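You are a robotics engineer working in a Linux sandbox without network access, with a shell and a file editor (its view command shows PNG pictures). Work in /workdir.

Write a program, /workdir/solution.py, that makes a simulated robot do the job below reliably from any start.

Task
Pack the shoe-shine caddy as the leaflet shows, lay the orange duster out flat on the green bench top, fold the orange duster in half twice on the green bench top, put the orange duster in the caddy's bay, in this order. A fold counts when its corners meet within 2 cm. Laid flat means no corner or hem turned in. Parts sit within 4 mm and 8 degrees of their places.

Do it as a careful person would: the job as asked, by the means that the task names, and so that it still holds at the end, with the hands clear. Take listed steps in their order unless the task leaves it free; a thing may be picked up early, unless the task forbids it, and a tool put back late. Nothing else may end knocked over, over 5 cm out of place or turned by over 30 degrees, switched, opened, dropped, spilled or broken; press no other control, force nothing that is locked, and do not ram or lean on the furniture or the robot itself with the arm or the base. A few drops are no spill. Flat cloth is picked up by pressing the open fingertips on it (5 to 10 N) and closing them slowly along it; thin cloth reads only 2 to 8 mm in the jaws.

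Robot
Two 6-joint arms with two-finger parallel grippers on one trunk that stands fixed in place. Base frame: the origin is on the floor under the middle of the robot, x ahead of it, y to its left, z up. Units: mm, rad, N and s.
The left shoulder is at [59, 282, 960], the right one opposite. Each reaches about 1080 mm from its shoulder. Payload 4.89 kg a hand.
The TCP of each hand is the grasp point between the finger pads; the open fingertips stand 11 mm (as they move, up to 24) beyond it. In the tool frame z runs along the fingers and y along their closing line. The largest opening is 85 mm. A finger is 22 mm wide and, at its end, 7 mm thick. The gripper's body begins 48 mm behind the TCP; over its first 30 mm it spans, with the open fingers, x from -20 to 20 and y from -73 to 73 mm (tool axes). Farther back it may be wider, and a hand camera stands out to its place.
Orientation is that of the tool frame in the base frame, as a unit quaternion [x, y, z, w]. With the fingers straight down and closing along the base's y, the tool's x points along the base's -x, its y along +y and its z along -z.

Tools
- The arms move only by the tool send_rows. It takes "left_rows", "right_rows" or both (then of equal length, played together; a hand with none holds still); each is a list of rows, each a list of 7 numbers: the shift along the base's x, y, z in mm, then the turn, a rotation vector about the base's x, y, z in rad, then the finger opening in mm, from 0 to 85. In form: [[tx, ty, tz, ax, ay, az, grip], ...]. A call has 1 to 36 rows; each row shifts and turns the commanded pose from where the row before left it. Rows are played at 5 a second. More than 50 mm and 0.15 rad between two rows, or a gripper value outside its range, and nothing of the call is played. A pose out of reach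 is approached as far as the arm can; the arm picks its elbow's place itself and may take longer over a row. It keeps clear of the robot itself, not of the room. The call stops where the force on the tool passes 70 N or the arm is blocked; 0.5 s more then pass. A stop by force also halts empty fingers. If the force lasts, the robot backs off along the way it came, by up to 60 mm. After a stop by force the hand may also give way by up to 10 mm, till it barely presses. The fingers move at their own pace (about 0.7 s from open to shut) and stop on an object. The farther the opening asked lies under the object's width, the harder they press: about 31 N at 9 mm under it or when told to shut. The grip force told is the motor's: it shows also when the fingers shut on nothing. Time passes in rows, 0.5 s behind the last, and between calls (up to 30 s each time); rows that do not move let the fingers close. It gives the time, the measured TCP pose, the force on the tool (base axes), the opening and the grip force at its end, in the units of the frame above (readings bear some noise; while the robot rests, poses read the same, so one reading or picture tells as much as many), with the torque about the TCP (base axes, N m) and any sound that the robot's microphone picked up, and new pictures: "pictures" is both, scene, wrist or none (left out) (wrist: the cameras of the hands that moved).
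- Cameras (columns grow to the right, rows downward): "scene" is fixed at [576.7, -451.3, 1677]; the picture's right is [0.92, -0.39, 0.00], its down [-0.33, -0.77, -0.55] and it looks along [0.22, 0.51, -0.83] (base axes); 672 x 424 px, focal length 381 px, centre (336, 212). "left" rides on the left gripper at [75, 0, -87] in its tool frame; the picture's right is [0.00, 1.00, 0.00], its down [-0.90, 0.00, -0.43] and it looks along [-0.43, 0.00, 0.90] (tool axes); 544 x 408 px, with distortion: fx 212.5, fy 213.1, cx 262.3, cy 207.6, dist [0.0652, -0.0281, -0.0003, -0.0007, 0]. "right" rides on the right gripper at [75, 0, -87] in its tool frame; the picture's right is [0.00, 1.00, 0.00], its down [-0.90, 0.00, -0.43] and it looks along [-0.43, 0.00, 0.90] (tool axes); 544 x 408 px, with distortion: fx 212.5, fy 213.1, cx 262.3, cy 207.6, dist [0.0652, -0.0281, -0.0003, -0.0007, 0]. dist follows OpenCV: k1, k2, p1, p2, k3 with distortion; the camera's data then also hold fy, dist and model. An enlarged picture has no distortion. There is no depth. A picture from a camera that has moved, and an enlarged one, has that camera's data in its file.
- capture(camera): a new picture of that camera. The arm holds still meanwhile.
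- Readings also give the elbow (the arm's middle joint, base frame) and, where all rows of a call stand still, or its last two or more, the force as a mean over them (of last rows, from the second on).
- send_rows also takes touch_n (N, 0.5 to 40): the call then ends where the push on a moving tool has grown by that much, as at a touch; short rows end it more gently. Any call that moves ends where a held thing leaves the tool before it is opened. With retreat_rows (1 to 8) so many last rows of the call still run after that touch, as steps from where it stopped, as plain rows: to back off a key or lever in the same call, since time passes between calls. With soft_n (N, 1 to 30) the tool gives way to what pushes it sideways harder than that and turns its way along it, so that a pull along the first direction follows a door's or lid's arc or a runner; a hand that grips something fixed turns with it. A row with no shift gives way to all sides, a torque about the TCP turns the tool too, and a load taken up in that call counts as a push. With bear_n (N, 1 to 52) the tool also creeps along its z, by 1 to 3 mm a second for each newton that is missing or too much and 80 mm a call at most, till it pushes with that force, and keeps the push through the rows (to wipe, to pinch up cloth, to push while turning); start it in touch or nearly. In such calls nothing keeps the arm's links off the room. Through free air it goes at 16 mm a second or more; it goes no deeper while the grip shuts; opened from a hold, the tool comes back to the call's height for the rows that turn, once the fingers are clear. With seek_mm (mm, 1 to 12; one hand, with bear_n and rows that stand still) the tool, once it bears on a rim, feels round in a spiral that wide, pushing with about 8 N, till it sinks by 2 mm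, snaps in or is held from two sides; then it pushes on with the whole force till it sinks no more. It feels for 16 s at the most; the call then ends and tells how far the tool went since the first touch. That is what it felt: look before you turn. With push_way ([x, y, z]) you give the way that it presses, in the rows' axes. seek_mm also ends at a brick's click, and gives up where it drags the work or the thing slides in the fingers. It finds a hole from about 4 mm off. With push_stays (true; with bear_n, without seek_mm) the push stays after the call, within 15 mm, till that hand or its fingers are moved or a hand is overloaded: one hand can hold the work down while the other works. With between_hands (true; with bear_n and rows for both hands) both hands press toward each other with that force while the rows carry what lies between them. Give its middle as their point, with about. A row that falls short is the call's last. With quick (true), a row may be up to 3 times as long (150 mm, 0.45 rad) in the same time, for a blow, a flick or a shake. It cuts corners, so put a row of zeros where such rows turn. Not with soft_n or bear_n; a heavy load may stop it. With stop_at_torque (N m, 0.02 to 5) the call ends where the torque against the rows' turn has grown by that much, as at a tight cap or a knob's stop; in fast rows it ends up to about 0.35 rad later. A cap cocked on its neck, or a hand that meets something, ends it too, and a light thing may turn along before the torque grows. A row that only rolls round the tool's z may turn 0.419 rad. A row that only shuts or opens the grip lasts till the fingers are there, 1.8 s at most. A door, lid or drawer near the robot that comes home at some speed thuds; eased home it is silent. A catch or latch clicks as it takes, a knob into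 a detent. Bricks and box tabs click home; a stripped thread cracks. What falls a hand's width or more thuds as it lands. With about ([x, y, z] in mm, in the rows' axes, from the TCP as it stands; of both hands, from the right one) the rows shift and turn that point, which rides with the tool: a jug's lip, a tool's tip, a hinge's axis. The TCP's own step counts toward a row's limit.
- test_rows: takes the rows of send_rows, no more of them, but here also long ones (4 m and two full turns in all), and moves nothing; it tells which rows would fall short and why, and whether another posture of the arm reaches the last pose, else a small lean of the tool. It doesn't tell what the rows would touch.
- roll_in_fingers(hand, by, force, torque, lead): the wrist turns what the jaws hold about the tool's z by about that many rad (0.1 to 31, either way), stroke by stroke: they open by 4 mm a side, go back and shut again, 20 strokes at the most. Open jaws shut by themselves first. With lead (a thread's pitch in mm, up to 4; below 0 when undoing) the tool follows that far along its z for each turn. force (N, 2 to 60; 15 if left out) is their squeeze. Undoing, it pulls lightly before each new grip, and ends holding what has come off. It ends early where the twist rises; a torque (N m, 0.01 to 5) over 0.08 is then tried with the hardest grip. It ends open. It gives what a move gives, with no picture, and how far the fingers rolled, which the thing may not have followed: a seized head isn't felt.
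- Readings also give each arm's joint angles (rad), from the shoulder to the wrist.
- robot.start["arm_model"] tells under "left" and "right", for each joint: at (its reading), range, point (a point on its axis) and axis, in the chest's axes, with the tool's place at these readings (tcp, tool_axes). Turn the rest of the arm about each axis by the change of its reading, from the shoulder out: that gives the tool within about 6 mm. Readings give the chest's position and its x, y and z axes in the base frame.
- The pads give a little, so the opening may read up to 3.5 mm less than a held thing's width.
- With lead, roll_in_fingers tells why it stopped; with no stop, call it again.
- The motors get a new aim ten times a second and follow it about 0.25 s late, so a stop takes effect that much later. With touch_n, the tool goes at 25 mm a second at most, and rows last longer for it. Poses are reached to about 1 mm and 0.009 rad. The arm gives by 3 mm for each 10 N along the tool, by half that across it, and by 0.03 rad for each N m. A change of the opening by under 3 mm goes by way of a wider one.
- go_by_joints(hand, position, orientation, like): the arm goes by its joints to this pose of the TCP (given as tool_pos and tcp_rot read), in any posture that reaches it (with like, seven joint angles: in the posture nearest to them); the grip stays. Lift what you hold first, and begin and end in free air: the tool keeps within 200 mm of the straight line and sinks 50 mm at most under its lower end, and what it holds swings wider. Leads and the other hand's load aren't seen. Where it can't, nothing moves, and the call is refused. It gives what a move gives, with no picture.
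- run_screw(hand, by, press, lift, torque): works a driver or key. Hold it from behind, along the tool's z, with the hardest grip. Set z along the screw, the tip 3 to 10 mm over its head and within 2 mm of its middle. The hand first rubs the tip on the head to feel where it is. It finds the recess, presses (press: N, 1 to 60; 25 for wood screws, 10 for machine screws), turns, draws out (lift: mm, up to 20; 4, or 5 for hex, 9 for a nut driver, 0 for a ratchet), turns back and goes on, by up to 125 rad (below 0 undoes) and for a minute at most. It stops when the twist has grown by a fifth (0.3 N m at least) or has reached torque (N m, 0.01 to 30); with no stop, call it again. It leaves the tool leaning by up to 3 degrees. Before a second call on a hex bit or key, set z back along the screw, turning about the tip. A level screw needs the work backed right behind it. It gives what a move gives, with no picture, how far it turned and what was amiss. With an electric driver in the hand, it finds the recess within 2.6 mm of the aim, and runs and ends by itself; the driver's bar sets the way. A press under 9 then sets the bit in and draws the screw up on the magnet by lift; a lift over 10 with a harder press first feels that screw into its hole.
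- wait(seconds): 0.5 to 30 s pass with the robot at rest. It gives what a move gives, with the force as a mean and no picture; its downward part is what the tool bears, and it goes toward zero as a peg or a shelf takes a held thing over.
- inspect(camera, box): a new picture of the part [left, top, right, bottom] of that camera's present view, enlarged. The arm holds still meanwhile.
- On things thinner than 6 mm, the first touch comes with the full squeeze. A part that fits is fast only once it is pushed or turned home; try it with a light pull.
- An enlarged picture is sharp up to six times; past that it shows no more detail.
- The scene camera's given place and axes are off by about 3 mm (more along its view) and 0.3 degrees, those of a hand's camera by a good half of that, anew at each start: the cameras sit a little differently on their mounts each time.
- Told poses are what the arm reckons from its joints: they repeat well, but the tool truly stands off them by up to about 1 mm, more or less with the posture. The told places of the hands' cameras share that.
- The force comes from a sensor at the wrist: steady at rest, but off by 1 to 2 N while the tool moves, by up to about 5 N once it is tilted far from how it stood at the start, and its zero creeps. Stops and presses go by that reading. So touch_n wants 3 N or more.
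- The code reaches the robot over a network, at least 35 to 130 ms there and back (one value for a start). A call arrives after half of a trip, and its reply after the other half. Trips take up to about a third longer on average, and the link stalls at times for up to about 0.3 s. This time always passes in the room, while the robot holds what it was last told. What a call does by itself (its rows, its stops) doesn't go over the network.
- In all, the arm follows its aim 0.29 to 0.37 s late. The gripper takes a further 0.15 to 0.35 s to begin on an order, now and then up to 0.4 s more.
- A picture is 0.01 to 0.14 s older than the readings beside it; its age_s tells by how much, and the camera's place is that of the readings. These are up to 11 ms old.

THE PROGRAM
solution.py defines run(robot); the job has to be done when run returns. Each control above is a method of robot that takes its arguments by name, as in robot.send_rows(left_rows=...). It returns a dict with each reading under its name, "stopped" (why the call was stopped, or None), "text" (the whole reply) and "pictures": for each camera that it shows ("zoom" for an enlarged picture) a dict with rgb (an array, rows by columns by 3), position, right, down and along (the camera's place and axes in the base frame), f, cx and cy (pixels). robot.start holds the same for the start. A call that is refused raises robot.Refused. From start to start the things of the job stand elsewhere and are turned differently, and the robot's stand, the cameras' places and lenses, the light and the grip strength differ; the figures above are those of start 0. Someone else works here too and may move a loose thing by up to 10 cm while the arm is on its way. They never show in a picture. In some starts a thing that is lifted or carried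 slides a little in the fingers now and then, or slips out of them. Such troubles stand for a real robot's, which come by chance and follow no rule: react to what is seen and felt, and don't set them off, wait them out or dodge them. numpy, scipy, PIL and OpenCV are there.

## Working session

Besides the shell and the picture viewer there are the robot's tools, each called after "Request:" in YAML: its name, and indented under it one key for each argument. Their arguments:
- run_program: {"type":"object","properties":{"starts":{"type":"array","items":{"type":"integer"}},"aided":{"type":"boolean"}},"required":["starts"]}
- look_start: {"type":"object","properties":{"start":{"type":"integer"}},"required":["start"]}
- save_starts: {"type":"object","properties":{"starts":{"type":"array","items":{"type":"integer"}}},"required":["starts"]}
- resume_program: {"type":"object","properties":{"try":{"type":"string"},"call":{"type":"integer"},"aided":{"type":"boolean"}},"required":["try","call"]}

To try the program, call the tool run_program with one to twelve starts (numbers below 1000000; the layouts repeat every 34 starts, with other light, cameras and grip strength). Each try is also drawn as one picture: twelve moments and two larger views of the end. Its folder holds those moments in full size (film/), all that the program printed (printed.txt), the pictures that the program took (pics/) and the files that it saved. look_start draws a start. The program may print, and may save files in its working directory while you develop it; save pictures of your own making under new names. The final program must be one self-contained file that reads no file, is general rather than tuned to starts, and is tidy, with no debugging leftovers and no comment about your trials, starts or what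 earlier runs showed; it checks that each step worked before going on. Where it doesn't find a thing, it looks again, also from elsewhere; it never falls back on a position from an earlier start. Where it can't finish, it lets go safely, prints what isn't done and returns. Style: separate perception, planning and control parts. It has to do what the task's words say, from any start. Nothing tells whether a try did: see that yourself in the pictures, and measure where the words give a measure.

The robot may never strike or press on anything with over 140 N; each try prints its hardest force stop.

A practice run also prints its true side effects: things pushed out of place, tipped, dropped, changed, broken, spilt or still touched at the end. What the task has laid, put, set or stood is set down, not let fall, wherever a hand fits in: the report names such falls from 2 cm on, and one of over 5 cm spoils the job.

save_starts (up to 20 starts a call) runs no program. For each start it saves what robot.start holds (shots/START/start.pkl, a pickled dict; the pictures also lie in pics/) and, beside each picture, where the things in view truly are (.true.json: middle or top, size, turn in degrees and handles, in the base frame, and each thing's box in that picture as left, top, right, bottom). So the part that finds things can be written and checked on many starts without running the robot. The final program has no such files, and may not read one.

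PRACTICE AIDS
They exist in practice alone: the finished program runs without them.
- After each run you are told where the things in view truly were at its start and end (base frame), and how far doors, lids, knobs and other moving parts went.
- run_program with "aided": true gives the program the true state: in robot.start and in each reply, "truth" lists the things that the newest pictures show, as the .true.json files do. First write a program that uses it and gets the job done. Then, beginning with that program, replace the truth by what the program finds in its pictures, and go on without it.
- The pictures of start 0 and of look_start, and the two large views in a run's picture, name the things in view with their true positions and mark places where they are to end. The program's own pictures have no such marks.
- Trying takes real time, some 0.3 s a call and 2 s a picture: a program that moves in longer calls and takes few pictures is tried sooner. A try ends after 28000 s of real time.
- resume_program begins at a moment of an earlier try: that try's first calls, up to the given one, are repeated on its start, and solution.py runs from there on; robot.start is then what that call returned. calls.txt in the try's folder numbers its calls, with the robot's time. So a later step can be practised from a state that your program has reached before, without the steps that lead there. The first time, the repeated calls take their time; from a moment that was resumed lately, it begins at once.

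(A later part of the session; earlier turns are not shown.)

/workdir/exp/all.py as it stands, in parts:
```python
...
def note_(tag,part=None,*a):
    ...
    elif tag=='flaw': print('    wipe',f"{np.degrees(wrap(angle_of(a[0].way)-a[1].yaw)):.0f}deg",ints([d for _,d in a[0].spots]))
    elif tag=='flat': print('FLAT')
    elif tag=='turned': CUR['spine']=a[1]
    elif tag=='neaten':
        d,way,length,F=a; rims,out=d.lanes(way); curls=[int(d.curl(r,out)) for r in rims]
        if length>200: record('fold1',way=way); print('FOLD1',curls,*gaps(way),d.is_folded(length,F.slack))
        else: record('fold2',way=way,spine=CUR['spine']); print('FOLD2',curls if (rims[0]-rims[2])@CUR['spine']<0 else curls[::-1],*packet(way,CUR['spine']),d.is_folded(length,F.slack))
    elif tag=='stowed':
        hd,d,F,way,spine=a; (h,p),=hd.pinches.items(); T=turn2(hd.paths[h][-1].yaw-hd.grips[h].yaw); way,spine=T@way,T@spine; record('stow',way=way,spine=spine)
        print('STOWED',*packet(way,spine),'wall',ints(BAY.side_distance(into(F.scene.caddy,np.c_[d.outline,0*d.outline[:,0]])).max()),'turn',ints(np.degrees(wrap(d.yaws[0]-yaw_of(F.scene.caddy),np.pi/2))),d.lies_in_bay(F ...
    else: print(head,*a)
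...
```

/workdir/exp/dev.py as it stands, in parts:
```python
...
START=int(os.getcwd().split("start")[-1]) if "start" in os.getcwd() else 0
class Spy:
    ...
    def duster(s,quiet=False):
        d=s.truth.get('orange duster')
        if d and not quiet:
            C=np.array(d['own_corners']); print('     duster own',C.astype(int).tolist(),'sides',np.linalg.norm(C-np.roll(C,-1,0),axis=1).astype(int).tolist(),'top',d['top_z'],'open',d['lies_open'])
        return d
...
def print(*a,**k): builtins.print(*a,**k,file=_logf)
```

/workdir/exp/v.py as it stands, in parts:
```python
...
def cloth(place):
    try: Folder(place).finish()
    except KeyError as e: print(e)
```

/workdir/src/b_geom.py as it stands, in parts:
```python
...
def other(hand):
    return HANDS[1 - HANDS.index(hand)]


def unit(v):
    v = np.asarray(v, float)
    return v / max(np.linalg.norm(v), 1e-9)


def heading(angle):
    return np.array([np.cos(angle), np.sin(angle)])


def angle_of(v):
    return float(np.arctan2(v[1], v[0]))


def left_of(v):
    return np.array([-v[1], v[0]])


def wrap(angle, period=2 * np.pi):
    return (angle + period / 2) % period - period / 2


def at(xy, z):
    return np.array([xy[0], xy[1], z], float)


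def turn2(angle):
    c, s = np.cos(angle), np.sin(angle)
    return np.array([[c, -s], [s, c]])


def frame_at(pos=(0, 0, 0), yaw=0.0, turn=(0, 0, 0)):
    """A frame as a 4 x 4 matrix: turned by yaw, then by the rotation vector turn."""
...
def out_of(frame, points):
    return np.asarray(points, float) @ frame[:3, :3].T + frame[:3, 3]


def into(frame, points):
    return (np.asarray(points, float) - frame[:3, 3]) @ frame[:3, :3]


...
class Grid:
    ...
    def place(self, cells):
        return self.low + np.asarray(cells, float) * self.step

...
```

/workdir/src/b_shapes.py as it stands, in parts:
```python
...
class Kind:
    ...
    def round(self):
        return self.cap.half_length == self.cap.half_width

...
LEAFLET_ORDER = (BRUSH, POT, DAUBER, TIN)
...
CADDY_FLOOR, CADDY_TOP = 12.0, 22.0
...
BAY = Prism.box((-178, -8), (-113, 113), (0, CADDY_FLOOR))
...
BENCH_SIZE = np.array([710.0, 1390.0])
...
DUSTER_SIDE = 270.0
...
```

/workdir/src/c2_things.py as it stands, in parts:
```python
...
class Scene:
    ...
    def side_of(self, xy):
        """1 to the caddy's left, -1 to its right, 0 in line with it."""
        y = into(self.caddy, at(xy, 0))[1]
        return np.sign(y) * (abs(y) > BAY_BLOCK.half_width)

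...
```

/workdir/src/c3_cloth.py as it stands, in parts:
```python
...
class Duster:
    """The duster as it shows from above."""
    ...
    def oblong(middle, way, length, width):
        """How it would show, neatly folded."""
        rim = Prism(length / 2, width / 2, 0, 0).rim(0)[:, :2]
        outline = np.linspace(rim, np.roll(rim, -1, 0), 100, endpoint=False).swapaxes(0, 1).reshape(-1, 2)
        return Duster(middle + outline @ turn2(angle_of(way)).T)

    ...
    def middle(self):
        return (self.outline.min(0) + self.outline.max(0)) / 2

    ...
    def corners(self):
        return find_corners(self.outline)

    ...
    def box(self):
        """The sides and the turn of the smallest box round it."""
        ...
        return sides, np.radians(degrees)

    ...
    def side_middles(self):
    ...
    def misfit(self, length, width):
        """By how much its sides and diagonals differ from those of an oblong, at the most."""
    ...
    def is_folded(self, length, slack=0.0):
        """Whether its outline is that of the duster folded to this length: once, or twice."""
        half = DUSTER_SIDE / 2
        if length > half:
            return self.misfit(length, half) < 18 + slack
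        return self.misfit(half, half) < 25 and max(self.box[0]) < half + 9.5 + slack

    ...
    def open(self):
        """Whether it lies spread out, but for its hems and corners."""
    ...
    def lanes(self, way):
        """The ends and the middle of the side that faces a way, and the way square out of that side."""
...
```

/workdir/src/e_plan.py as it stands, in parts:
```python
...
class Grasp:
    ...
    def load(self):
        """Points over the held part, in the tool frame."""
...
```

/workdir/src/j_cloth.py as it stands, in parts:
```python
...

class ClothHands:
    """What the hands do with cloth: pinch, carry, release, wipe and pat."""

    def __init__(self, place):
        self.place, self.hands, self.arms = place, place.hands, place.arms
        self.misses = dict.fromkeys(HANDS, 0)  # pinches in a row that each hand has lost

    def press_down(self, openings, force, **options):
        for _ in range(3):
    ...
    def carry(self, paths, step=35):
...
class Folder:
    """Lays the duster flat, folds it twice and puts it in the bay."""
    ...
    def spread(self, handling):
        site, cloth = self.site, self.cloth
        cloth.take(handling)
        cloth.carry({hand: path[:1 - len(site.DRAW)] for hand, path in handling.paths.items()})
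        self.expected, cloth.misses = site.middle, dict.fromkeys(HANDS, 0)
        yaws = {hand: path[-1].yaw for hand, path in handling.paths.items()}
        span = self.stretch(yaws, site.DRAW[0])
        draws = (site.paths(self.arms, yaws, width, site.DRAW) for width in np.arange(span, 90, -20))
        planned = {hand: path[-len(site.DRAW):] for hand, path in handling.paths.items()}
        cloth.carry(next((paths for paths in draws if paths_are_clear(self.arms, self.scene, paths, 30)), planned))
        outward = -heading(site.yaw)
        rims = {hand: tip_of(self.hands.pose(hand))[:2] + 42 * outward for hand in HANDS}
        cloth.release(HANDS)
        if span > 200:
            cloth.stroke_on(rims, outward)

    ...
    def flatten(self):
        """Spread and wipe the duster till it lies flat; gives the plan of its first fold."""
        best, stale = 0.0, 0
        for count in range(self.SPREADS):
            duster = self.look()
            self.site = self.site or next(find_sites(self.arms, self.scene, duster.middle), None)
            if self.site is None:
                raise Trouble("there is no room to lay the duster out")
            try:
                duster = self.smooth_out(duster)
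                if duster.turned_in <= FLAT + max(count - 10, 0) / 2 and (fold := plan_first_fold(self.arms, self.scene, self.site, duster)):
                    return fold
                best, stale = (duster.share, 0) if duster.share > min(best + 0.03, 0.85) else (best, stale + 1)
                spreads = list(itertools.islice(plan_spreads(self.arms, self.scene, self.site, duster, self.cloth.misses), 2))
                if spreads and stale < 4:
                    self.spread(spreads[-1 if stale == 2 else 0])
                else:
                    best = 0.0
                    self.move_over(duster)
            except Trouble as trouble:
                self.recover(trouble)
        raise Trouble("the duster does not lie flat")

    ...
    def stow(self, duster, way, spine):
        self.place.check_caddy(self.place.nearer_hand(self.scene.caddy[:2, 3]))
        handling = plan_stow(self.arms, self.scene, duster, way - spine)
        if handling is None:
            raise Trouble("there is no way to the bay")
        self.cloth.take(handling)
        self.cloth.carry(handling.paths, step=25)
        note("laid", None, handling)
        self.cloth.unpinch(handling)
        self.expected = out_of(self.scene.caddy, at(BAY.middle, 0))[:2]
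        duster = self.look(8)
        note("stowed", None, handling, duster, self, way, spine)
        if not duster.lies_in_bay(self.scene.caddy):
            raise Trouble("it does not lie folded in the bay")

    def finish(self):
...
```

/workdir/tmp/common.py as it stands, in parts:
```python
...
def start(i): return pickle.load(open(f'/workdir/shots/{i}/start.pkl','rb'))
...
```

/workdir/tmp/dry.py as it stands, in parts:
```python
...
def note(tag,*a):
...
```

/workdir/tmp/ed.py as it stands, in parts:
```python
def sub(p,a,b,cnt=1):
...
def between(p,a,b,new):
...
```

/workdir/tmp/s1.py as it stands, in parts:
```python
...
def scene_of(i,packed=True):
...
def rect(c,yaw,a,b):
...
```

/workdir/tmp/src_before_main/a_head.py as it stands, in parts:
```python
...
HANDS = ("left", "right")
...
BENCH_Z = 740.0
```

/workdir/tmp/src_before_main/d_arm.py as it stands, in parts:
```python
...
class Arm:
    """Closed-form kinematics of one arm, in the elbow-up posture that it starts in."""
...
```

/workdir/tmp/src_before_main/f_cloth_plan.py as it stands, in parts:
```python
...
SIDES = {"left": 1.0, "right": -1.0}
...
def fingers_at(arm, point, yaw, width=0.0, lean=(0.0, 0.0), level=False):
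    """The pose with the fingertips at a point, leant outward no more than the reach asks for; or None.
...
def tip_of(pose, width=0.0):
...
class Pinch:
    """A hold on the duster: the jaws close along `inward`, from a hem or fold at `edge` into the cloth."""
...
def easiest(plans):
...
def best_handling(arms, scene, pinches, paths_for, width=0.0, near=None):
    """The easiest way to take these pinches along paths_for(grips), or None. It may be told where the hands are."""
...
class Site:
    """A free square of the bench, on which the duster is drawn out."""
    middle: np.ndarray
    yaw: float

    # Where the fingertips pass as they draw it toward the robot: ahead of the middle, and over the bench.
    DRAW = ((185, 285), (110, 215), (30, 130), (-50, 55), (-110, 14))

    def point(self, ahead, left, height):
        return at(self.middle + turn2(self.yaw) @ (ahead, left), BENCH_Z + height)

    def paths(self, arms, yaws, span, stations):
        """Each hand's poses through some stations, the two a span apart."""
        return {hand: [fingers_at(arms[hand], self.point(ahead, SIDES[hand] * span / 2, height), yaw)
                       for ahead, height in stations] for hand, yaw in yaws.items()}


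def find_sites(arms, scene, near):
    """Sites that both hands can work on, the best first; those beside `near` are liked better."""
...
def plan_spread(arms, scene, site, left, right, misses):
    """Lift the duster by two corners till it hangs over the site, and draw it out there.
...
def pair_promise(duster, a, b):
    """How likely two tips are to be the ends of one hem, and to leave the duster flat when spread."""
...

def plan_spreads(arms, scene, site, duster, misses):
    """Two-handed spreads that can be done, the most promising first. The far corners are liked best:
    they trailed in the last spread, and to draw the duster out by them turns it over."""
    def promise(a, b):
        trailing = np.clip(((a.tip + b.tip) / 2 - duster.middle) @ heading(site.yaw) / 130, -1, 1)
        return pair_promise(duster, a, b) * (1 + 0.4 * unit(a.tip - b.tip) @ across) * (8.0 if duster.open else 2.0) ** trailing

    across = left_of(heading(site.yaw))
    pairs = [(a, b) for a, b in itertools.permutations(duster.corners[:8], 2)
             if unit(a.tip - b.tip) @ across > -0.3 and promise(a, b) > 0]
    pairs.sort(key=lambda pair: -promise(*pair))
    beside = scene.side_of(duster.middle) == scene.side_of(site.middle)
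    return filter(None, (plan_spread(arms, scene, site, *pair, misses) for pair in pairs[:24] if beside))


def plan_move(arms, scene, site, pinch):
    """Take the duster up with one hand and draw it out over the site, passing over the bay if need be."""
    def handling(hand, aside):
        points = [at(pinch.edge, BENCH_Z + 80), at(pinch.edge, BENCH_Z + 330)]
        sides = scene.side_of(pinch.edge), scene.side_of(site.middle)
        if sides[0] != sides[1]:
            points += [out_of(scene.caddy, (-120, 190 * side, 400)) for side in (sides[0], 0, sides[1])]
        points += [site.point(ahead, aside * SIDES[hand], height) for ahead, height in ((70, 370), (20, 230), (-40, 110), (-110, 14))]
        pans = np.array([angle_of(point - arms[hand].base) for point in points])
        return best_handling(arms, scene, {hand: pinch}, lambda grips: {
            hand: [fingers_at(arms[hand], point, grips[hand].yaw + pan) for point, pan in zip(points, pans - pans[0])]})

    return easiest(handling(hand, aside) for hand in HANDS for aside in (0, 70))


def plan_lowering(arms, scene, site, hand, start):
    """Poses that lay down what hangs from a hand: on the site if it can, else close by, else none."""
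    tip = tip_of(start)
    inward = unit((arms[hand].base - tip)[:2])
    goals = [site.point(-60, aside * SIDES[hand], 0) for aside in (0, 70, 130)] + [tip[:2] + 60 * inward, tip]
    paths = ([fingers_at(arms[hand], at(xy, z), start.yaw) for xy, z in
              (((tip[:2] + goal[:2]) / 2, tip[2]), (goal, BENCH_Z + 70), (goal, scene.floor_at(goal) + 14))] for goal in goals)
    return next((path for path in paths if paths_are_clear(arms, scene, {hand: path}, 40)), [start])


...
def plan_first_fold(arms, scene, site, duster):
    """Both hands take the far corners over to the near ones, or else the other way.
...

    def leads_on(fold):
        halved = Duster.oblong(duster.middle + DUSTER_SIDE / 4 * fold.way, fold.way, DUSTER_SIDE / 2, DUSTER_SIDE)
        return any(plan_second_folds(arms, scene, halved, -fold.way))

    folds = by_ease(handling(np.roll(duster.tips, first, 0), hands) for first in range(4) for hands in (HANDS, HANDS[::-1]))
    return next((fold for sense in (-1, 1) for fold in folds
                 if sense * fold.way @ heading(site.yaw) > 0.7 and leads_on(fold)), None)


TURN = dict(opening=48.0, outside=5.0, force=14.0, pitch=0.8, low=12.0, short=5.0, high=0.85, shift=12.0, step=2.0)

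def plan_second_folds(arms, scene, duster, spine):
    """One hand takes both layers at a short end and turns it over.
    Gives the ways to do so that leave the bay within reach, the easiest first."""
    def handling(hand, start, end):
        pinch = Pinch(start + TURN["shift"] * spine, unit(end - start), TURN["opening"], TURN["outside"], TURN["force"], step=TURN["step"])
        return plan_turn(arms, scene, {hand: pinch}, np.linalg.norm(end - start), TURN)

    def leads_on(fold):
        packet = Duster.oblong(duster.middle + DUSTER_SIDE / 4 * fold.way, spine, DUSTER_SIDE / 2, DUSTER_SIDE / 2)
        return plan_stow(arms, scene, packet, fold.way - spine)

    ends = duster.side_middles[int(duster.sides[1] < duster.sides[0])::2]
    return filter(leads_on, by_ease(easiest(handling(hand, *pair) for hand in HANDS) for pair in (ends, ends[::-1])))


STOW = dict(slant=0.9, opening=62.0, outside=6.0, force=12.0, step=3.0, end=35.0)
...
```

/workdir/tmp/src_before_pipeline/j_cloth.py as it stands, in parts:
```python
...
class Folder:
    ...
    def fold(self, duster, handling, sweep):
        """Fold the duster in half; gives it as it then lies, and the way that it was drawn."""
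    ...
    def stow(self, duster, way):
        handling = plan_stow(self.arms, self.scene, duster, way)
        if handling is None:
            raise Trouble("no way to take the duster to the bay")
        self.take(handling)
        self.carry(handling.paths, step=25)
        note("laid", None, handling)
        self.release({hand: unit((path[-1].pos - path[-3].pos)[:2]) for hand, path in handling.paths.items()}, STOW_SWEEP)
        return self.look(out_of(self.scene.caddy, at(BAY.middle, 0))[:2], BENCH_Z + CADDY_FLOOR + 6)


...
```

```bash
cd /workdir; for r in $(ls runs | tail -2); do cat runs/$r/dev.txt; done
```

```text
VARIANT dict(opening=56,outside=6,force=12,step=4.5)
[2 695 r2] seen  0.26/0.27 [135, 134, 136, 133, 190, 191] box [143, 138] top 762.0 
SPREAD 13 xy 12 [[-3, -11, 1], [-4, -5, 2], [-9, -5, 7]]
turn 2.9852853549615217 left
[9 712 r28] pinched  l:- w12.5 g29
  pinched SPREAD 14 xy 14 [[0, 0, 0], [-3, -6, 1], [-11, -8, 4]]
[12 722 r68] laid  11.2
  dragged SPREAD 22 xy 22 ('z', array([16, 15, 15, 14]), 'sides', array([18,  3,  8, 20]))
[19 733 r84] seen  0.25/0.25 [131, 130, 132, 136, 190, 183] box [140, 140] top 775.0 
STOWED SPREAD 22 xy 22 [[-20, -3, 1], [-3, 5, 1], [-1, 8, 1]] wall -14 turn -1 True
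real 83.96047854423523
VARIANT dict(opening=28,outside=12,force=8,step=4.5)
[2 695 r3] seen  0.26/0.27 [136, 133, 136, 133, 189, 191] box [143, 138] top 762.0 
SPREAD 13 xy 12 [[-3, -11, 1], [-4, -5, 2], [-9, -5, 7]]
turn 2.9930366941117104 right
[11 720 r60] pinched  r:- w2.0 g12
  pinched SPREAD 38 xy 38 [[30, 23, 2], [26, 17, 3], [27, 12, 3]]
[14 731 r106] laid  2.5
  dragged SPREAD 62 xy 57 ('z', array([40, 15, 14, 15]), 'sides', array([59,  3,  8, 57]))
[20 738 r119] seen  0.27/0.28 [128, 116, 133, 152, 197, 175] box [144, 156] top 781.0 
STOWED SPREAD 62 xy 57 [[0, 0, 0], [-2, -3, 1], [-52, -22, 26]] wall 0 turn 0 True
real 119.09965682029724
```

```bash
cd /workdir; for s in 81 86; do echo "=== $s"; head -1 runs/090_start$s/dev.txt; sed -n '/^PACKED/,$p' runs/090_start$s/dev.txt | grep -v "call \|caddy\|neaten" | sed 's/ r[0-9]*\]/]/' | cut -c1-110 | awk '{printf "%s | ", $0} /seen|FOLD|STOW/ {printf "\n"}' | head -32; done 2>&1 | cut -c1-170; cat > tmp/site.py <<'EOF'
from s1 import *
for i in map(int,sys.argv[1:]):
    sc=scene_of(i); s=start(i); arms={h:Arm(s,h) for h in HANDS}
    out=f"{i} bench {(sc.bench+BENCH_SIZE/2).astype(int)}"
    for side in (1,-1):
        near=out_of(sc.caddy,(-30,290*side,0))[:2]
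        site=next((x for x in find_sites(arms,sc,near) if sc.side_of(x.middle)==side),None)
        if site:
            far=[np.linalg.norm((site.point(135,SIDES[h]*135,0)-arms[h].base)[:2]) for h in HANDS]; close=min(np.linalg.norm((site.point(-135,y,0)-a.base)[:2]) for a in arms.values() for y in(-135,0,135))
            out+=f" | {site.middle.astype(int)} yaw {site.yaw} far {np.round(far)} close {close:.0f}"
        else: out+=' | none'
    first=next(find_sites(arms,sc,out_of(sc.caddy,(-30,290,0))[:2])); print(out,'-> side',sc.side_of(first.middle),flush=True)
EOF
cd tmp; time python3 site.py $(seq 0 19)
```

```text
=== 81
bench [930. 150.] err [-3.  1.] caddy err [-1.7 -0.2] leaflet 2
PACKED | [263 538] seen  0.47/0.46 2:0.9 3:0.8 0:0.6  | 
[271 563] pinched  l:3 r:2 w2.4 g22 w2.4 g22 | [289 603] seen  1.03/1.0 in 7 true [3, 2, 0, 2] z [0, 3, 0, 1]  | 
FLAT | [297 629] pinched  r:1 l:0 w1.6 g21 w2.4 g28 | [309 655] seen  0.46/0.46 [259, 120, 285, 131, 298, 300] box [288, 134] top 762.0  | 
FOLD1 [22, 49, 44] [18, 6, 12] [-60, -2, 11] True | 
[342 714] seen  0.56/0.57 [271, 145, 277, 142, 307, 312] box [281, 152] top 752.0  | 
FOLD1 [0, 0, 0] [26, -3, 0] [29, 2, 4] True | 
[348 726] pinched  l:- w5.2 g41 | [349 730] laid  4.8 | [353 738] seen  0.29/0.3 [133, 152, 137, 142, 199, 199] box [141, 157] top 764.0  | 
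FOLD2 [0, 15, 7] SPREAD 34 xy 33 [[-3, 26, 0], [-5, 1, 6], [-15, 29, 7]] False | 
[362 756] seen  0.29/0.29 [133, 151, 136, 143, 199, 199] box [141, 157] top 762.0  | 
FOLD2 [0, 11, 0] SPREAD 33 xy 32 [[-4, 27, 0], [-5, 1, 6], [-14, 29, 6]] False | 
duster: it is not folded neatly; looking again | [364 758] seen  0.30/0.29 [134, 153, 138, 145, 202, 202] box [143, 159] top 762.0  | 
[370 772] pinched  l:- w4.0 g41 | [376 788] seen  0.21/0.2 -:0.7 -:0.4 -:0.3 0:0.1  | 
[382 803] pinched  l:- w6.0 g26 | [388 818] seen  0.17/0.18 0:0.6 -:0.5 -:0.2 -:0.1  | 
[394 832] pinched  l:- w10.0 g41 | [400 847] seen  0.16/0.17 -:0.2 -:0.2 0:0.1 -:0.1  | 
[406 860] pinched  l:- w3.6 g33 | [412 875] seen  0.27/0.27 1:0.2 -:0.1 2:0.0 3:0.0  | 
[418 888] pinched  l:3 w2.4 g42 | [424 902] seen  0.30/0.29 -:0.5 2:0.4 -:0.1 -:0.1  | 
[430 916] pinched  l:0 w3.2 g42 | [436 930] seen  0.31/0.29 1:0.7 2:0.6 -:0.5 -:0.3  | 
[443 946] pinched  l:- w4.8 g30 | [449 963] seen  0.18/0.18 -:0.7 -:0.2 -:0.2 -:0.1  | 
[455 977] pinched  l:- w4.0 g42 | [461 992] seen  0.24/0.24 -:0.6 -:0.3 -:0.3 -:0.1  | 
[467 1006] pinched  l:- w7.6 g27 | [473 1022] seen  0.24/0.24 -:0.2 2:0.2 -:0.2 1:0.1  | 
[480 1037] pinched  l:- w3.6 g41 | [486 1051] seen  0.25/0.25 -:0.3 2:0.2 0:0.1 0:0.1  | 
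[493 1066] pinched  l:3 w3.6 g42 | [499 1080] seen  0.30/0.3 -:0.3 -:0.2 -:0.1 -:0.0  | 
[505 1093] pinched  l:- w7.2 g33 | [511 1108] seen  0.35/0.33 -:0.3 -:0.3 -:0.2 -:0.1  | 
[518 1126] pinched  l:2 w4.4 g14 | [524 1139] seen  0.19/0.18 -:0.2 1:0.2 -:0.0  | 
[530 1152] pinched  l:- w2.8 g18 | [536 1167] seen  0.25/0.24 -:0.4 -:0.4 -:0.1 2:0.1  | 
[543 1186] pinched  l:- w2.8 g20 | [549 1200] seen  0.27/0.25 1:0.5 -:0.1 -:0.1 3:0.1  | 
[555 1213] pinched  l:- w4.0 g41 | [561 1227] seen  0.24/0.23 3:0.6 -:0.3 0:0.2 1:0.1  | 
[568 1246] pinched  l:3 w2.4 g42 | [574 1260] seen  0.31/0.3 -:0.2 3:0.2 -:0.1 -:0.1  | 
[580 1273] pinched  l:3 w3.2 g31 | [586 1288] seen  0.34/0.32 3:0.4 -:0.1 -:0.1 -:0.1  | 
[593 1304] pinched  l:- w5.2 g31 | [599 1320] seen  0.28/0.27 -:0.7 1:0.2 -:0.1 0:0.1  | 
[605 1333] pinched  l:- w3.2 g41 | [611 1348] seen  0.32/0.32 -:0.5 0:0.3 1:0.2 -:0.2  | 
[619 1371] pinched  l:0 r:- w2.0 g22 w2.8 g41 | [639 1416] seen  0.41/0.44 3:0.8 -:0.6 -:0.2 0:0.1  | 
=== 86
bench [930. 100.] err [-7. -1.] caddy err [-0.9  1.2] leaflet 2
PACKED | [213 434] seen  0.35/0.35 3:0.8 2:0.6 -:0.1 0:0.1  | 
[221 456] pinched  l:3 r:2 w2.5 g20 w2.5 g23 | [236 492] seen  0.94/0.92 in 18 true [4, -17, -20, 6] z [0, 5, 0, 2]  | 
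[244 514] pinched  l:0 r:1 w2.5 g21 w8.0 g22 | [260 548] seen  1.03/1.0 in 8 true [-4, 2, 3, 3] z [5, 0, 6, 4]  | 
FLAT | [268 569] pinched  r:2 l:3 w2.5 g22 w2.1 g23 | [281 597] seen  0.52/0.51 [276, 130, 283, 121, 305, 307] box [286, 142] top 758.0  | 
FOLD1 [0, 62, 0] [13, 24, 10] [-5, 9, 11] True | 
[296 625] seen  0.53/0.51 [279, 128, 280, 125, 305, 308] box [283, 141] top 758.0  | 
FOLD1 [0, 0, 0] [7, 17, 11] [-8, 11, 13] True | 
[302 638] pinched  l:- w8.4 g18 | [303 643] laid  4.8 | [307 649] seen  0.26/0.27 [140, 130, 134, 135, 192, 189] box [143, 140] top 769.0  | 
FOLD2 [9, 24, 8] SPREAD 17 xy 11 [[7, 5, 4], [6, 9, 5], [0, 10, 13]] True | 
[316 666] seen  0.26/0.27 [139, 130, 134, 134, 190, 189] box [143, 140] top 762.0  | 
FOLD2 [0, 0, 0] SPREAD 19 xy 13 [[8, 5, 3], [6, 7, 5], [5, 12, 14]] True | 
[326 689] pinched  l:2 w5.1 g14 | [328 700] laid  4.4 | [334 711] seen  0.19/0.21 -:0.4 -:0.4 3:0.3 -:0.1  | 
STOWED SPREAD 39 xy 22 [[22, 3, 5], [15, -2, 11], [9, -4, 38]] wall -13 turn -3 False | 
duster: it does not lie folded in the bay; looking again | [337 715] seen  0.20/0.21 -:0.4 -:0.4 3:0.3 -:0.1  | 
[345 735] pinched  l:- w12.3 g23 | [352 753] seen  0.28/0.27 -:0.5 -:0.2 2:0.2 -:0.2  | 
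[359 770] pinched  l:- w6.8 g18 | [365 786] seen  0.26/0.25 3:0.1 -:0.1 2:0.0  | 
[371 798] pinched  l:- w3.6 g17 | [377 812] seen  0.23/0.22 -:0.4 -:0.4 3:0.3 2:0.3  | 
[385 834] pinched  l:- w4.4 g22 | [391 850] seen  0.20/0.2 3:0.2 -:0.1 0:0.1 2:0.0  | 
[397 862] pinched  l:2 w5.1 g14 | [403 875] seen  0.28/0.27 -:0.7 -:0.4 -:0.3 3:0.1  | 
[409 888] pinched  l:1 w4.0 g16 | [415 902] seen  0.33/0.32 -:0.6 -:0.3 -:0.3 -:0.2  | 
[423 923] pinched  l:- w3.6 g19 | [429 938] seen  0.33/0.3 -:0.2 -:0.2 -:0.1 0:0.1  | 
[439 961] pinched  l:- w7.2 g3 | [445 976] seen  0.31/0.29 1:0.3 -:0.1 -:0.1  | 
[454 996] pinched  l:- w3.2 g6 | [460 1010] seen  0.23/0.23 -:0.3 0:0.3 -:0.1 3:0.1  | 
[466 1025] pinched  l:3 w10.8 g21 | [472 1039] seen  0.35/0.34 -:0.3 -:0.2 -:0.1 -:0.1  | 
[479 1053] pinched  l:- w2.5 g23 | [485 1066] seen  0.31/0.31 -:0.6 0:0.1 -:0.1 -:0.0  | 
[491 1080] pinched  l:- w4.0 g23 | [497 1093] seen  0.26/0.25 2:0.7 1:0.2 -:0.1 -:0.1  | 
[503 1108] pinched  l:- w8.4 g19 | [509 1125] seen  0.31/0.3 -:0.5 2:0.3 0:0.0 1:0.0  | 
[516 1140] pinched  l:0 w3.2 g17 | [522 1155] seen  0.25/0.24 -:0.2 -:0.2 0:0.1 0:0.1  | 
[529 1171] pinched  l:- w4.8 g19 | [535 1186] seen  0.23/0.23 -:0.2 -:0.1 -:0.1 -:0.1  | 
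[541 1200] pinched  l:- w7.2 g18 | [547 1216] seen  0.30/0.28 1:0.4 -:0.2 -:0.1 -:0.1  | 
[553 1228] pinched  l:- w3.6 g17 | [559 1242] seen  0.30/0.28 [153, 116, 126, 142, 193, 186] box [160, 171] top 792.0  | 
[565 1255] pinched  l:- w4.4 g18 | [571 1269] seen  0.32/0.3 -:0.2 -:0.1 2:0.1 -:0.1  | 
0 bench [980 200] | none | [ 835 -260] yaw 0.25 far [1013.  941.] close 656 -> side -1.0
1 bench [630   0] | [560 340] yaw -0.25 far [664. 844.] close 372 | [ 585 -460] yaw 0.25 far [949. 703.] close 365 -> side 1.0
2 bench [930 100] | [810 365] yaw -0.5 far [ 933. 1004.] close 577 | [ 810 -360] yaw 0.5 far [1001.  933.] close 578 -> side 1.0
3 bench [780  50] | [635 315] yaw -0.25 far [739. 882.] close 450 | [ 635 -410] yaw 0.25 far [946. 744.] close 425 -> side 1.0
4 bench [730 100] | [585 365] yaw -0.25 far [691. 879.] close 392 | [ 585 -385] yaw 0.25 far [893. 692.] close 384 -> side 1.0
5 bench [880  50] | [760 315] yaw -0.5 far [885. 934.] close 541 | [ 760 -410] yaw 0.5 far [993. 884.] close 521 -> side 1.0
6 bench [580 150] | [510 365] yaw 0.0 far [590. 874.] close 320 | [ 560 -335] yaw 0.25 far [840. 664.] close 373 -> side 1.0
7 bench [830  50] | [710 315] yaw -0.5 far [835. 895.] close 493 | [ 685 -410] yaw 0.25 far [983. 794.] close 473 -> side 1.0
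8 bench [930 200] | [810 440] yaw -0.5 far [ 936. 1051.] close 568 | [ 785 -260] yaw 0.25 far [971. 891.] close 607 -> side -1.0
9 bench [630 100] | [560 365] yaw -0.25 far [666. 862.] close 369 | [ 560 -385] yaw 0.25 far [876. 667.] close 361 -> side 1.0
10 bench [830 100] | [710 365] yaw -0.5 far [833. 926.] close 479 | [ 685 -360] yaw 0.25 far [949. 790.] close 487 -> side 1.0
11 bench [980   0] | [835 240] yaw -0.25 far [ 943. 1003.] close 660 | none -> side 1.0
12 bench [580 150] | [510 415] yaw -0.25 far [621. 866.] close 304 | [ 560 -335] yaw 0.25 far [840. 664.] close 373 -> side -1.0
13 bench [930 150] | [810 390] yaw -0.5 far [ 933. 1019.] close 573 | [ 810 -310] yaw 0.5 far [972. 935.] close 590 -> side 1.0
14 bench [880 100] | [760 365] yaw -0.5 far [883. 965.] close 528 | [ 760 -360] yaw 0.5 far [961. 883.] close 529 -> side 1.0
15 bench [930  50] | [810 315] yaw -0.5 far [935. 975.] close 589 | [ 810 -410] yaw 0.5 far [1032.  934.] close 570 -> side 1.0
16 bench [780  50] | [635 315] yaw -0.25 far [739. 882.] close 450 | [ 635 -410] yaw 0.25 far [946. 744.] close 425 -> side 1.0
17 bench [780 150] | [660 415] yaw -0.5 far [785. 923.] close 421 | [ 635 -335] yaw 0.25 far [895. 739.] close 447 -> side 1.0
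18 bench [930 100] | [810 365] yaw -0.5 far [ 933. 1004.] close 577 | [ 810 -360] yaw 0.5 far [1001.  933.] close 578 -> side 1.0
19 bench [830 100] | [710 365] yaw -0.5 far [833. 926.] close 479 | [ 685 -360] yaw 0.25 far [949. 790.] close 487 -> side 1.0
real	2m9.948s
user	1m33.067s
sys	0m0.134s
```

```bash
cd /workdir; ls runs/*/rec.pkl | sed 's/_start.*//' | uniq -c | tr '\n' ' '; cat tmp/sh.py; cat tmp/common.py; sed -n '/^class Sight/,/^class\|^def /p' src/c1_see.py; sed -n '/^class Grid/,/^class\|^def /p' src/c1_see.py src/b_geom.py
```

```text
     12 runs/065       9 runs/066       9 runs/067       1 runs/068       1 runs/069       1 runs/070       1 runs/071       1 runs/072       1 runs/073       1 runs/076       1 runs/077       1 runs/078       1 runs/079       1 runs/080       1 runs/081       1 runs/082       1 runs/083       1 runs/085       1 runs/086       1 runs/087       1 runs/088       9 runs/090       1 runs/095       1 runs/096       1 runs/097 # sh.py cols w run kinds [filter]: picture and shadow map, turned so that `way` points up
from common import *
import rec
exec(load_src('a','b','c'))
def views(run,kind,cond='1',key='after'):
  cache={}
  for s,r in rec.load(run):
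    if r['kind'] in kind and key in r and eval(cond):
        d=f'/workdir/runs/{run}_start{s}'
        if s not in cache: cache={s:({n:p for n,c,p,t in pickle.load(open(d+'/log.pkl','rb')) if c=='zoom'},{x[0]:x for x in pickle.load(open(d+'/seen.pkl','rb'))})}
        L,S=cache[s]; n,o,t,m=S[r[key]['n']]; v=View(L[n]); g=Grid(o.min(0)-20,o.max(0)+20,1.0); z={'fold1':744,'fold2':748,'stow':760}.get(r['kind'],742); rgb=v.sample(v.rgb,g.points(z))
        mask=np.zeros(g.shape,np.uint8); cv2.fillPoly(mask,[np.round(g.cell(o))[:,::-1].astype(np.int32)],1)
        yield s,r,n,v,z,Duster(o,True,partial(g.read,thin_shadows(rgb,mask>0))),np.array(t['own_corners'])
if __name__=='__main__':
  cols,w,run,kind=int(sys.argv[1]),int(sys.argv[2]),sys.argv[3],sys.argv[4].split(','); ims=[]
  for s,r,n,v,z,d,C in views(run,kind,*sys.argv[5:]):
    way=r['way']; c=d.tips.mean(0); R=np.ptp(d.outline@left_of(way))/2+10; Q=np.ptp(d.outline@way)/2+10; k=2*R/w
    u,x=np.mgrid[Q:-Q:-k,R:-R:-k]; P=c+u[...,None]*way+x[...,None]*left_of(way)
    im=v.sample(v.rgb,np.dstack([P,0*u+z])).copy(); sh=np.clip(d.shadows(P)*1000,0,255).astype(np.uint8); sh=np.dstack([sh,sh,sh*(sh<100)]).astype(np.uint8)
    for q in C:
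        y,x=(Q-(q[:2]-c)@way)/k,(R-(q[:2]-c)@left_of(way))/k
        cv2.circle(im,(int(x),int(y)),2,(0,0,255),-1); cv2.putText(im,f'{q[2]-z+5:.0f}',(int(x)+2,int(y)+12),0,.35,(255,255,255))
    cv2.putText(sh,f"{s}/{n} {r.get('width','')}",(2,len(sh)-4),0,.45,(0,255,255)); ims.append(np.vstack([im,sh]))
  sheet(ims,cols)
import glob,pickle,json,os,sys
def load_src(*names):
    return ''.join(open(f).read() for f in sorted(glob.glob('/workdir/src/[a-y]*.py')) if not names or os.path.basename(f)[0] in names)
def truth(i):
    T={}
    for c in ('scene','left','right'):
        for t in json.load(open(f'/workdir/shots/{i}/pics/000_{c}.true.json'))['things']: T[t['name']]=t
    return T
def start(i): return pickle.load(open(f'/workdir/shots/{i}/start.pkl','rb'))
def sheet(ims,cols,out='/workdir/tmp/a.png'):
    import numpy as np,cv2
    H=max(i.shape[0] for i in ims);W=max(i.shape[1] for i in ims)
    rows=(len(ims)+cols-1)//cols
    M=np.zeros((rows*H,cols*W,3),np.uint8)
    for k,i in enumerate(ims): M[k//cols*H:k//cols*H+i.shape[0],k%cols*W:k%cols*W+i.shape[1]]=i if i.ndim==3 else i[...,None]
    cv2.imwrite(out,M[:,:,::-1])
class Sight(View):
    """A view in which each pixel is weighed against the known colours."""

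    @cached_property
    def tones(self):
        """Each pixel in the measures of COLOURS."""
        rgb = cv2.GaussianBlur(self.rgb.astype(np.float32), (0, 0), 0.7)
        red, green, blue = np.moveaxis(rgb, -1, 0)
        bench = (green > 1.1 * red) & (green > 1.06 * blue) & (green > 35)
        base = np.median(rgb[bench], 0) if bench.mean() > 0.01 else np.array([100.0, 125.0, 97.0])
        logs = np.log(rgb + 8) - np.log(base + 8)
        return np.dstack([logs.mean(2), logs[..., 0] - logs[..., 1], logs[..., 2] - logs[..., 1]]
                         ).astype(np.float32)

    @cached_property
    def likeness(self):
        """For each known colour, how surely each pixel is of it, from 0 to 1."""
        odds = {name: np.exp(-0.5 * colour_misfit(self.tones, name)) for name in COLOURS}
        total = sum(odds.values()) + 1e-3
        return {name: (odd / total).astype(np.float32) for name, odd in odds.items()}


def colour_misfit(tones, name):
class Grid:
    """A level raster over the base frame: rows run along x, columns along y."""

    def __init__(self, low, high, step):
        self.low, self.step = np.array(low, float), step
        self.shape = tuple(np.ceil((np.array(high) - self.low) / step).astype(int))

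    def points(self, z):
        xy = self.place(np.stack(np.indices(self.shape), -1))
        return np.dstack([xy, np.full(self.shape, float(z))])

    def place(self, cells):
        return self.low + np.asarray(cells, float) * self.step

    def cell(self, xy):
        return (np.asarray(xy, float)[..., :2] - self.low) / self.step

    def read(self, image, xy, outside=0.0):
        cells = np.moveaxis(self.cell(xy), -1, 0)
        return ndimage.map_coordinates(image.astype(np.float32), cells, order=1, cval=outside)
```

```bash
cd /workdir; grep -n "parts\|part\." exp/c0.py | head; cat exp/drop.py | head -30; cd tmp; python3 - <<'EOF'
from ed import *
f='src/f_cloth_plan.py'
sub(f,"""    DRAW = ((185, 285), (110, 215), (30, 130), (-50, 55), (-110, 14))
""","""    # They sink slowly while the lower hem lands, so that it trails and is not tucked under.
    DRAW = ((195, 285), (185, 255), (105, 215), (20, 172), (-50, 95), (-110, 14))
""")
between(f,"def plan_move(","def plan_lowering(",'''def plan_move(arms, scene, site, pinch):
    """Take the duster up with one hand and draw it out over the site, passing over the bay if need be.
    Drawn across the site's near half, it lies best for both hands."""
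    def handling(hand, start, end):
        points = [at(pinch.edge, BENCH_Z + 80), at(pinch.edge, BENCH_Z + 330)]
        sides = scene.side_of(pinch.edge), scene.side_of(site.middle)
        if sides[0] != sides[1]:
            points += [out_of(scene.caddy, (-120, 190 * side, 400)) for side in (sides[0], 0, sides[1])]
        points += [site.point(*np.add(start, share * np.subtract(end, start)), height)
                   for share, height in ((0, 370), (0.3, 230), (0.62, 110), (1, 14))]
        pans = np.array([angle_of(point - arms[hand].base) for point in points])
        return best_handling(arms, scene, {hand: pinch}, lambda grips: {
            hand: [fingers_at(arms[hand], point, grips[hand].yaw + pan) for point, pan in zip(points, pans - pans[0])]})

    inner = -np.sign(site.middle[1])
    draws = [((-20, -100 * inner), (-60, 100 * inner))] + [((70, y * inner), (-110, y * inner)) for y in (70, 0, -70)]
    return next(filter(None, (easiest(handling(hand, *draw) for hand in HANDS) for draw in draws)), None)


''')
between(f,"def plan_spreads(","def plan_move(",'''def plan_spreads(arms, scene, site, duster, misses, sideways):
    """Two-handed spreads that can be done, the most promising first. The far corners are liked best:
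    they trailed in the last spread, and to draw the duster out by them turns it over.
    Taken sideways instead, it lands on another hem."""
    def promise(a, b):
        trailing = np.clip(((a.tip + b.tip) / 2 - duster.middle) @ heading(site.yaw) / 130, -1, 1)
        liking = 8.0 ** -abs(trailing) if sideways else (8.0 if duster.open else 2.0) ** trailing
        return pair_promise(duster, a, b) * (1 + 0.4 * unit(a.tip - b.tip) @ across) * liking

    across = left_of(heading(site.yaw))
    pairs = [(a, b) for a, b in itertools.permutations(duster.corners[:8], 2)
             if unit(a.tip - b.tip) @ across > -0.3 and promise(a, b) > 0]
    pairs.sort(key=lambda pair: -promise(*pair))
    beside = scene.side_of(duster.middle) == scene.side_of(site.middle)
    return filter(None, (plan_spread(arms, scene, site, *pair, misses) for pair in pairs[:24] if beside))


''')
between(f,"    def leads_on(fold):\n        packet","STOW = ",'''    def leads_on(fold):
        packet = Duster.oblong(duster.middle + DUSTER_SIDE / 4 * fold.way, spine, DUSTER_SIDE / 2, DUSTER_SIDE / 2)
        return plan_stow(arms, scene, packet, fold.way)

    ends = sorted(duster.side_middles[int(duster.sides[1] < duster.sides[0])::2], key=lambda end: abs(into(scene.caddy, at(end, 0))[1]))
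    folds = (easiest(handling(hand, *pair) for hand in HANDS) for pair in (ends, ends[::-1]))
    return filter(leads_on, filter(None, folds))


''')
sub(f,"Gives the ways to do so that leave the bay within reach, the easiest first.","Gives the ways to do so that leave the bay within reach; first that with the new fold toward the caddy.")
between(f,"STOW = ",None,'''STOW = dict(opening=56.0, outside=6.0, force=12.0, step=4.5, over=50.0, low=8.0, ahead=12.0, pitch=0.0)


def plan_stow(arms, scene, duster, way):
    """Pinch the second fold, which lies opposite to a way, and draw the duster by it over the wall into the bay; or None.
    It never hangs free, so that its layers stay on each other."""
    rims, outward = duster.lanes(-way)
    pinch = Pinch(rims[1], -outward, STOW["opening"], STOW["outside"], STOW["force"], step=STOW["step"])
    held = pinch.edge + pinch.taken * pinch.inward
    side = np.sign(into(scene.caddy, at(duster.middle, 0))[1])

    def handling(hand, turn):
        over, end = STOW["over"], pinch.taken - DUSTER_SIDE / 4 - STOW["ahead"]
        entry = [out_of(scene.caddy, (BAY.middle[0], side * y, z))
                 for y, z in ((170 + 35 * abs(turn), over), (130, over), (30, over), (end, CADDY_FLOOR + STOW["low"]))]
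        lift = [at(held, BENCH_Z + 15), at(held + 15 * outward, BENCH_Z + over)]
        stations = list(zip([*lift, (lift[-1] + entry[0]) / 2, *entry], (0, 0, 0.5, 1, 1, 1, 1), (0, 1, 1, 1, 1, 1, 0)))
        return best_handling(arms, scene, {hand: pinch}, lambda grips: {
            hand: [fingers_at(arms[hand], point, grips[hand].yaw + share * turn, lean=STOW["pitch"] * steep * turn2(share * turn) @ pinch.inward)
                   for point, share, steep in stations]})

    turn = wrap(angle_of(side * scene.caddy[:2, 1]) - angle_of(pinch.inward))
    turns = [one for one in turn + np.array([-2, 0, 2]) * np.pi if abs(one) < 3.9]
    return easiest(handling(hand, turn) for hand in HANDS for turn in turns)
''')
g='src/j_cloth.py'
sub(g,"plan_stow(self.arms, self.scene, duster, way - spine)","plan_stow(self.arms, self.scene, duster, way)")
sub(g,"""        self.cloth.carry(handling.paths, step=25)
        note("laid", None, handling)
        self.cloth.unpinch""","""        self.cloth.carry(handling.paths, step=20)
        note("laid", None, handling)
        self.cloth.unpinch""")
sub(g,"""        best, stale = 0.0, 0
""","""        best, stale, opened = 0.0, 0, 0
""")
sub(g,"""                spreads = list(itertools.islice(plan_spreads(self.arms, self.scene, self.site, duster, self.cloth.misses), 2))
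""","""                opened = (opened + 1) * duster.open
                spreads = plan_spreads(self.arms, self.scene, self.site, duster, self.cloth.misses, opened % 3 == 2)
                spreads = list(itertools.islice(spreads, 1 + (stale == 2)))
""")
sub(g,"self.spread(spreads[-1 if stale == 2 else 0])","self.spread(spreads[-1])")
sub(g,"paths, 30)), planned))","paths, 30)), planned), step=GLIDE['step'])")
sub(g,"class ClothHands:","GLIDE = dict(step=35)\n\n\nclass ClothHands:")
sub('src/c3_cloth.py',"""            return self.misfit(length, half) < 18 + slack
""","""            return self.misfit(length, half) < 18 + slack and np.all(np.sort(self.box[0]) < (half + 10.5 + slack, length + 17 + slack))
""")
EOF
cd ..; cat > exp/cl.py <<'EOF'
import json
BUDGET=[1500,1350]
def vary(F): pass
def job(place):
    T={}
    for c in ('scene','left','right'):
        for s in (START%34,START%34+34):
            for t in json.load(open(f'/workdir/shots/{s}/pics/000_{c}.true.json'))['things']: T[t['name']]=t
    for p,hole in zip(place.scene.parts,[h for k in LEAFLET_ORDER for h in k.holes]):
        p.hole=hole; t=T.get(p.name)
        if t: p.frame=frame_at((*t['centre'][:2],740),np.radians(t['yaw']))
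    while True:
        F=Folder(place); vary(F); F.finish(); print('DONE')
_spread=Folder.spread
def spread_(self,handling):
    CUR['k']=CUR.get('k',START)+1; GLIDE['step']=(35,18)[CUR['k']%2]; print('    step',GLIDE['step']); _spread(self,handling)
Folder.spread=spread_
EOF
sed -i "s/hd,d,F,way,spine=a; (h,p),=hd.pinches.items(); T=/hd,d,F,way,spine=a; (h,p),=hd.pinches.items(); print('    turn',round(hd.paths[h][-1].yaw-hd.grips[h].yaw,1)); T=/" exp/all.py; ./mk.sh exp/all.py exp/cl.py; cat tmp/dry.py
```

```text
RNG=np.random.default_rng(START+1000); DONE=set(); _convey=Packer.convey; _pack_part=Packer.pack_part; Packer.TRIES=7
def convey(self,part,grasp,way):
    if len(way)>3 and part not in DONE:
        DONE.add(part)
        if RNG.random()<0.5:
            H=self.hands; h=grasp.hand; rows=H.rows_along({h:way},{},25,2)[h]; k=int(len(rows)*RNG.uniform(0.25,1.0))-3; k=max(k,0); start=H.pose(h).pos
            rows=rows[:k+4]; rows[k:,6]=min(grasp.width+14,85); H.send({h:rows}); print('DROP',part.name,H.pose(h).pos-self.scene.caddy[:3,3]); self.check_hold(part,grasp,unit(start-H.pose(h).pos)*20)
    _convey(self,part,grasp,way)
def pack_part(self,part):
    try: _pack_part(self,part)
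    except Trouble as e: print('SKIPPED',e); self.scene.parts.remove(part)
Packer.convey=convey; Packer.pack_part=pack_part
def job(place): Packer(place).pack(); print('PACKED')
DUPLICATE {'job'}
built
"""dry run: fake robot with exact kinematics, true perception"""
from common import *
import time,pl1
exec(load_src())
np.set_printoptions(precision=1,suppress=True,linewidth=200)
def note(tag,*a):
    if tag=='trouble': print('   trouble',a[0].name,a[1])
class Fake:
    def __init__(s,i):
        s.start=start(i); s.arms={h:Arm(s.start,h) for h in HANDS}; s.r=dict(s.start); s.rows=0; s.calls=0; s.pics=0
        s.pose={h:s.arms[h].pose_from(s.start,h) for h in HANDS}
    def send_rows(s,**k):
        r=dict(s.r); s.calls+=1
        for h in HANDS:
            rows=k.get(h+'_rows')
            if not rows: continue
            p=s.pose[h]
            for row in rows:
                p=Pose.from_rot(p.pos+row[:3],Rotation.from_rotvec(row[3:6]).as_matrix()@p.rot,p.yaw)
                if s.arms[h].solve(p) is None: print('   OUT OF REACH',h,p); break
                s.pose[h]=p
            p=s.pose[h]; j=s.arms[h].solve(p)[0]
            r[h+'_tool_pos']=p.pos; r[h+'_tcp_rot']=Rotation.from_matrix(p.rot).as_quat(); r[h+'_joint angles']=np.insert(j,2,0); r[h+'_gripper_width']=rows[-1][6] or 30
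            n=len(rows)
        s.rows+=n; r['stopped']=None; s.r=r; return r
class FS:
    hidden=None
    def cover(s,*a): pass
def fs(s,*a): s.robot.pics+=1; return FS()
Hands.sight=fs; Hands.close_up=fs
Packer.holds=lambda s,g: s.hands.opening[g.hand]==0
T=None
find_caddy=lambda s,c:(T.caddy,1.0); find_bench=lambda s:T.bench
def find_leaflet(s,sc): return [(f,Prism(**p.__dict__ if 0 else {k:getattr(p,k) for k in('half_length','half_width','low','high','rounding','middle')})) for f,p in T.leaflet]
fit_mount=lambda s,c:(np.eye(4),c,1.0); fit_caddy=lambda s,c:(c.caddy,1.0); fit_part=lambda s,k,f:(f,1.0); top_shown=lambda *a:1.0; fit_held=lambda s,k,p,h:(h,1.0)
def read_dots(s,sc):
    for p,q in zip(sc.parts,T.parts): p.hole=q.hole
def find_parts(s,sc):
    for p,q in zip(sc.parts,T.parts):
        if p.frame is None and not p.packed:
            p.frame=q.frame
            if p.frame is None: p.packed=True; print('   (no truth for',p.name,')')
if __name__=='__main__':
  for i in map(int,sys.argv[1:]):
    T=pl1.true_scene(i); R=Fake(i); place=Workplace(R); t0=time.time()
    try:
        place.get_bearings(); read_dots(0,place.scene); find_parts(0,place.scene); place.survey(); Packer(place).pack(); res='ok'
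    except Trouble as e: res='GAVE UP '+str(e)
    print(i,res,f'cpu {time.time()-t0:.0f}s rows {R.rows} calls {R.calls} pics {R.pics}',flush=True)
```

```bash
cd /workdir/tmp; cat > site2.py <<'EOF'
from s1 import *
for i in map(int,sys.argv[1:]):
    sc=scene_of(i); s=start(i); arms={h:Arm(s,h) for h in HANDS}; t0=time.time()
    near=out_of(sc.caddy,(-30,290,0))[:2]; site=next(find_sites(arms,sc,near)); out=f"{i} {(sc.bench+BENCH_SIZE/2).astype(int)} site {site.middle.astype(int)} {site.yaw} {time.time()-t0:.0f}s"; t0=time.time()
    m=plan_move(arms,sc,site,Pinch(near,np.array([1.,0]),50.0))
    out+=f" move {m and (list(m.grips)[0],(turn2(-site.yaw)@(tip_of(list(m.paths.values())[0][-1])[:2]-site.middle)).astype(int))}"
    d=rect(site.middle,site.yaw,270,270); f=plan_first_fold(arms,sc,site,d)
    if f:
        d=rect(d.middle+67*f.way,angle_of(f.way),135,270); g=next(plan_second_folds(arms,sc,d,-f.way)); d=rect(d.middle+67*g.way,angle_of(f.way),135,135); k=plan_stow(arms,sc,d,g.way); (h,p),=k.paths.items()
        out+=f" f1 {f.way} f2 {list(g.grips)} {g.way} {g.cost:.1f} stow {h} turn {p[-1].yaw-k.grips[h].yaw:.1f} {k.cost:.1f}"
    print(out,f'{time.time()-t0:.0f}s',flush=True)
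EOF
(python3 site2.py 0 1 2 3 4 5 6 7 8 > o1.txt 2>&1 & python3 site2.py 9 10 11 12 13 14 15 17 > o2.txt 2>&1; wait); cat o1.txt o2.txt
```

```text
0 [980 200] site [ 835 -260] 0.25 0s move ('left', array([-109,   70])) f1 [0.97 0.25] f2 ['right'] [-0.25  0.97] 0.6 stow right turn 2.9 0.2 1s
1 [630   0] site [560 340] -0.25 2s move ('left', array([-59, -99])) f1 [-0.97  0.25] f2 ['left'] [0.25 0.97] 0.6 stow left turn 0.3 0.0 1s
2 [930 100] site [810 365] -0.5 1s move ('left', array([-60, -99])) f1 [-0.88  0.48] f2 ['left'] [0.48 0.88] 0.6 stow left turn 0.5 0.0 1s
3 [780  50] site [635 315] -0.25 2s move ('left', array([ -60, -100])) f1 [-0.97  0.25] f2 ['left'] [0.25 0.97] 0.6 stow left turn 0.3 0.0 1s
4 [730 100] site [585 365] -0.25 2s move ('left', array([-59, -99])) f1 [-0.97  0.25] f2 ['left'] [0.25 0.97] 0.6 stow left turn 0.3 0.0 1s
5 [880  50] site [760 315] -0.5 1s move ('left', array([-60, -99])) f1 [-0.88  0.48] f2 ['left'] [0.48 0.88] 0.6 stow left turn 0.5 0.0 1s
6 [580 150] site [510 365] 0.0 2s move ('left', array([ -60, -100])) f1 [-1.  0.] f2 ['left'] [0. 1.] 0.6 stow left turn 0.0 0.0 1s
7 [830  50] site [710 315] -0.5 1s move ('left', array([-60, -99])) f1 [-0.88  0.48] f2 ['left'] [0.48 0.88] 0.6 stow left turn 0.5 0.0 1s
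8 [930 200] site [ 785 -260] 0.25 1s move ('left', array([-109,   70])) f1 [-0.97 -0.25] f2 ['right'] [-0.25  0.97] 0.6 stow right turn 2.9 0.2 1s
9 [630 100] site [560 365] -0.25 2s move ('left', array([-59, -99])) f1 [-0.97  0.25] f2 ['left'] [0.25 0.97] 0.6 stow left turn 0.3 0.0 1s
10 [830 100] site [710 365] -0.5 1s move ('left', array([-60, -99])) f1 [-0.88  0.48] f2 ['left'] [0.48 0.88] 0.6 stow left turn 0.5 0.0 1s
11 [980   0] site [835 240] -0.25 0s move ('left', array([ -60, -100])) f1 [ 0.97 -0.25] f2 ['left'] [0.25 0.97] 0.9 stow left turn 0.2 0.1 1s
12 [580 150] site [ 560 -335] 0.25 2s move ('left', array([-59,  99])) f1 [-0.97 -0.25] f2 ['left'] [ 0.25 -0.97] 0.5 stow right turn -0.3 0.0 1s
13 [930 150] site [810 390] -0.5 1s move ('left', array([-60, -99])) f1 [-0.88  0.48] f2 ['left'] [0.48 0.88] 0.7 stow left turn 0.5 0.0 1s
14 [880 100] site [760 365] -0.5 1s move ('left', array([-60, -99])) f1 [-0.88  0.48] f2 ['left'] [0.48 0.88] 0.6 stow left turn 0.5 0.0 1s
15 [930  50] site [810 315] -0.5 1s move ('left', array([-60, -99])) f1 [-0.88  0.48] f2 ['left'] [0.48 0.88] 0.6 stow left turn 0.5 0.0 1s
17 [780 150] site [660 415] -0.5 2s move ('left', array([-60, -99])) f1 [-0.88  0.48] f2 ['left'] [0.48 0.88] 0.6 stow left turn 0.5 0.0 1s
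```

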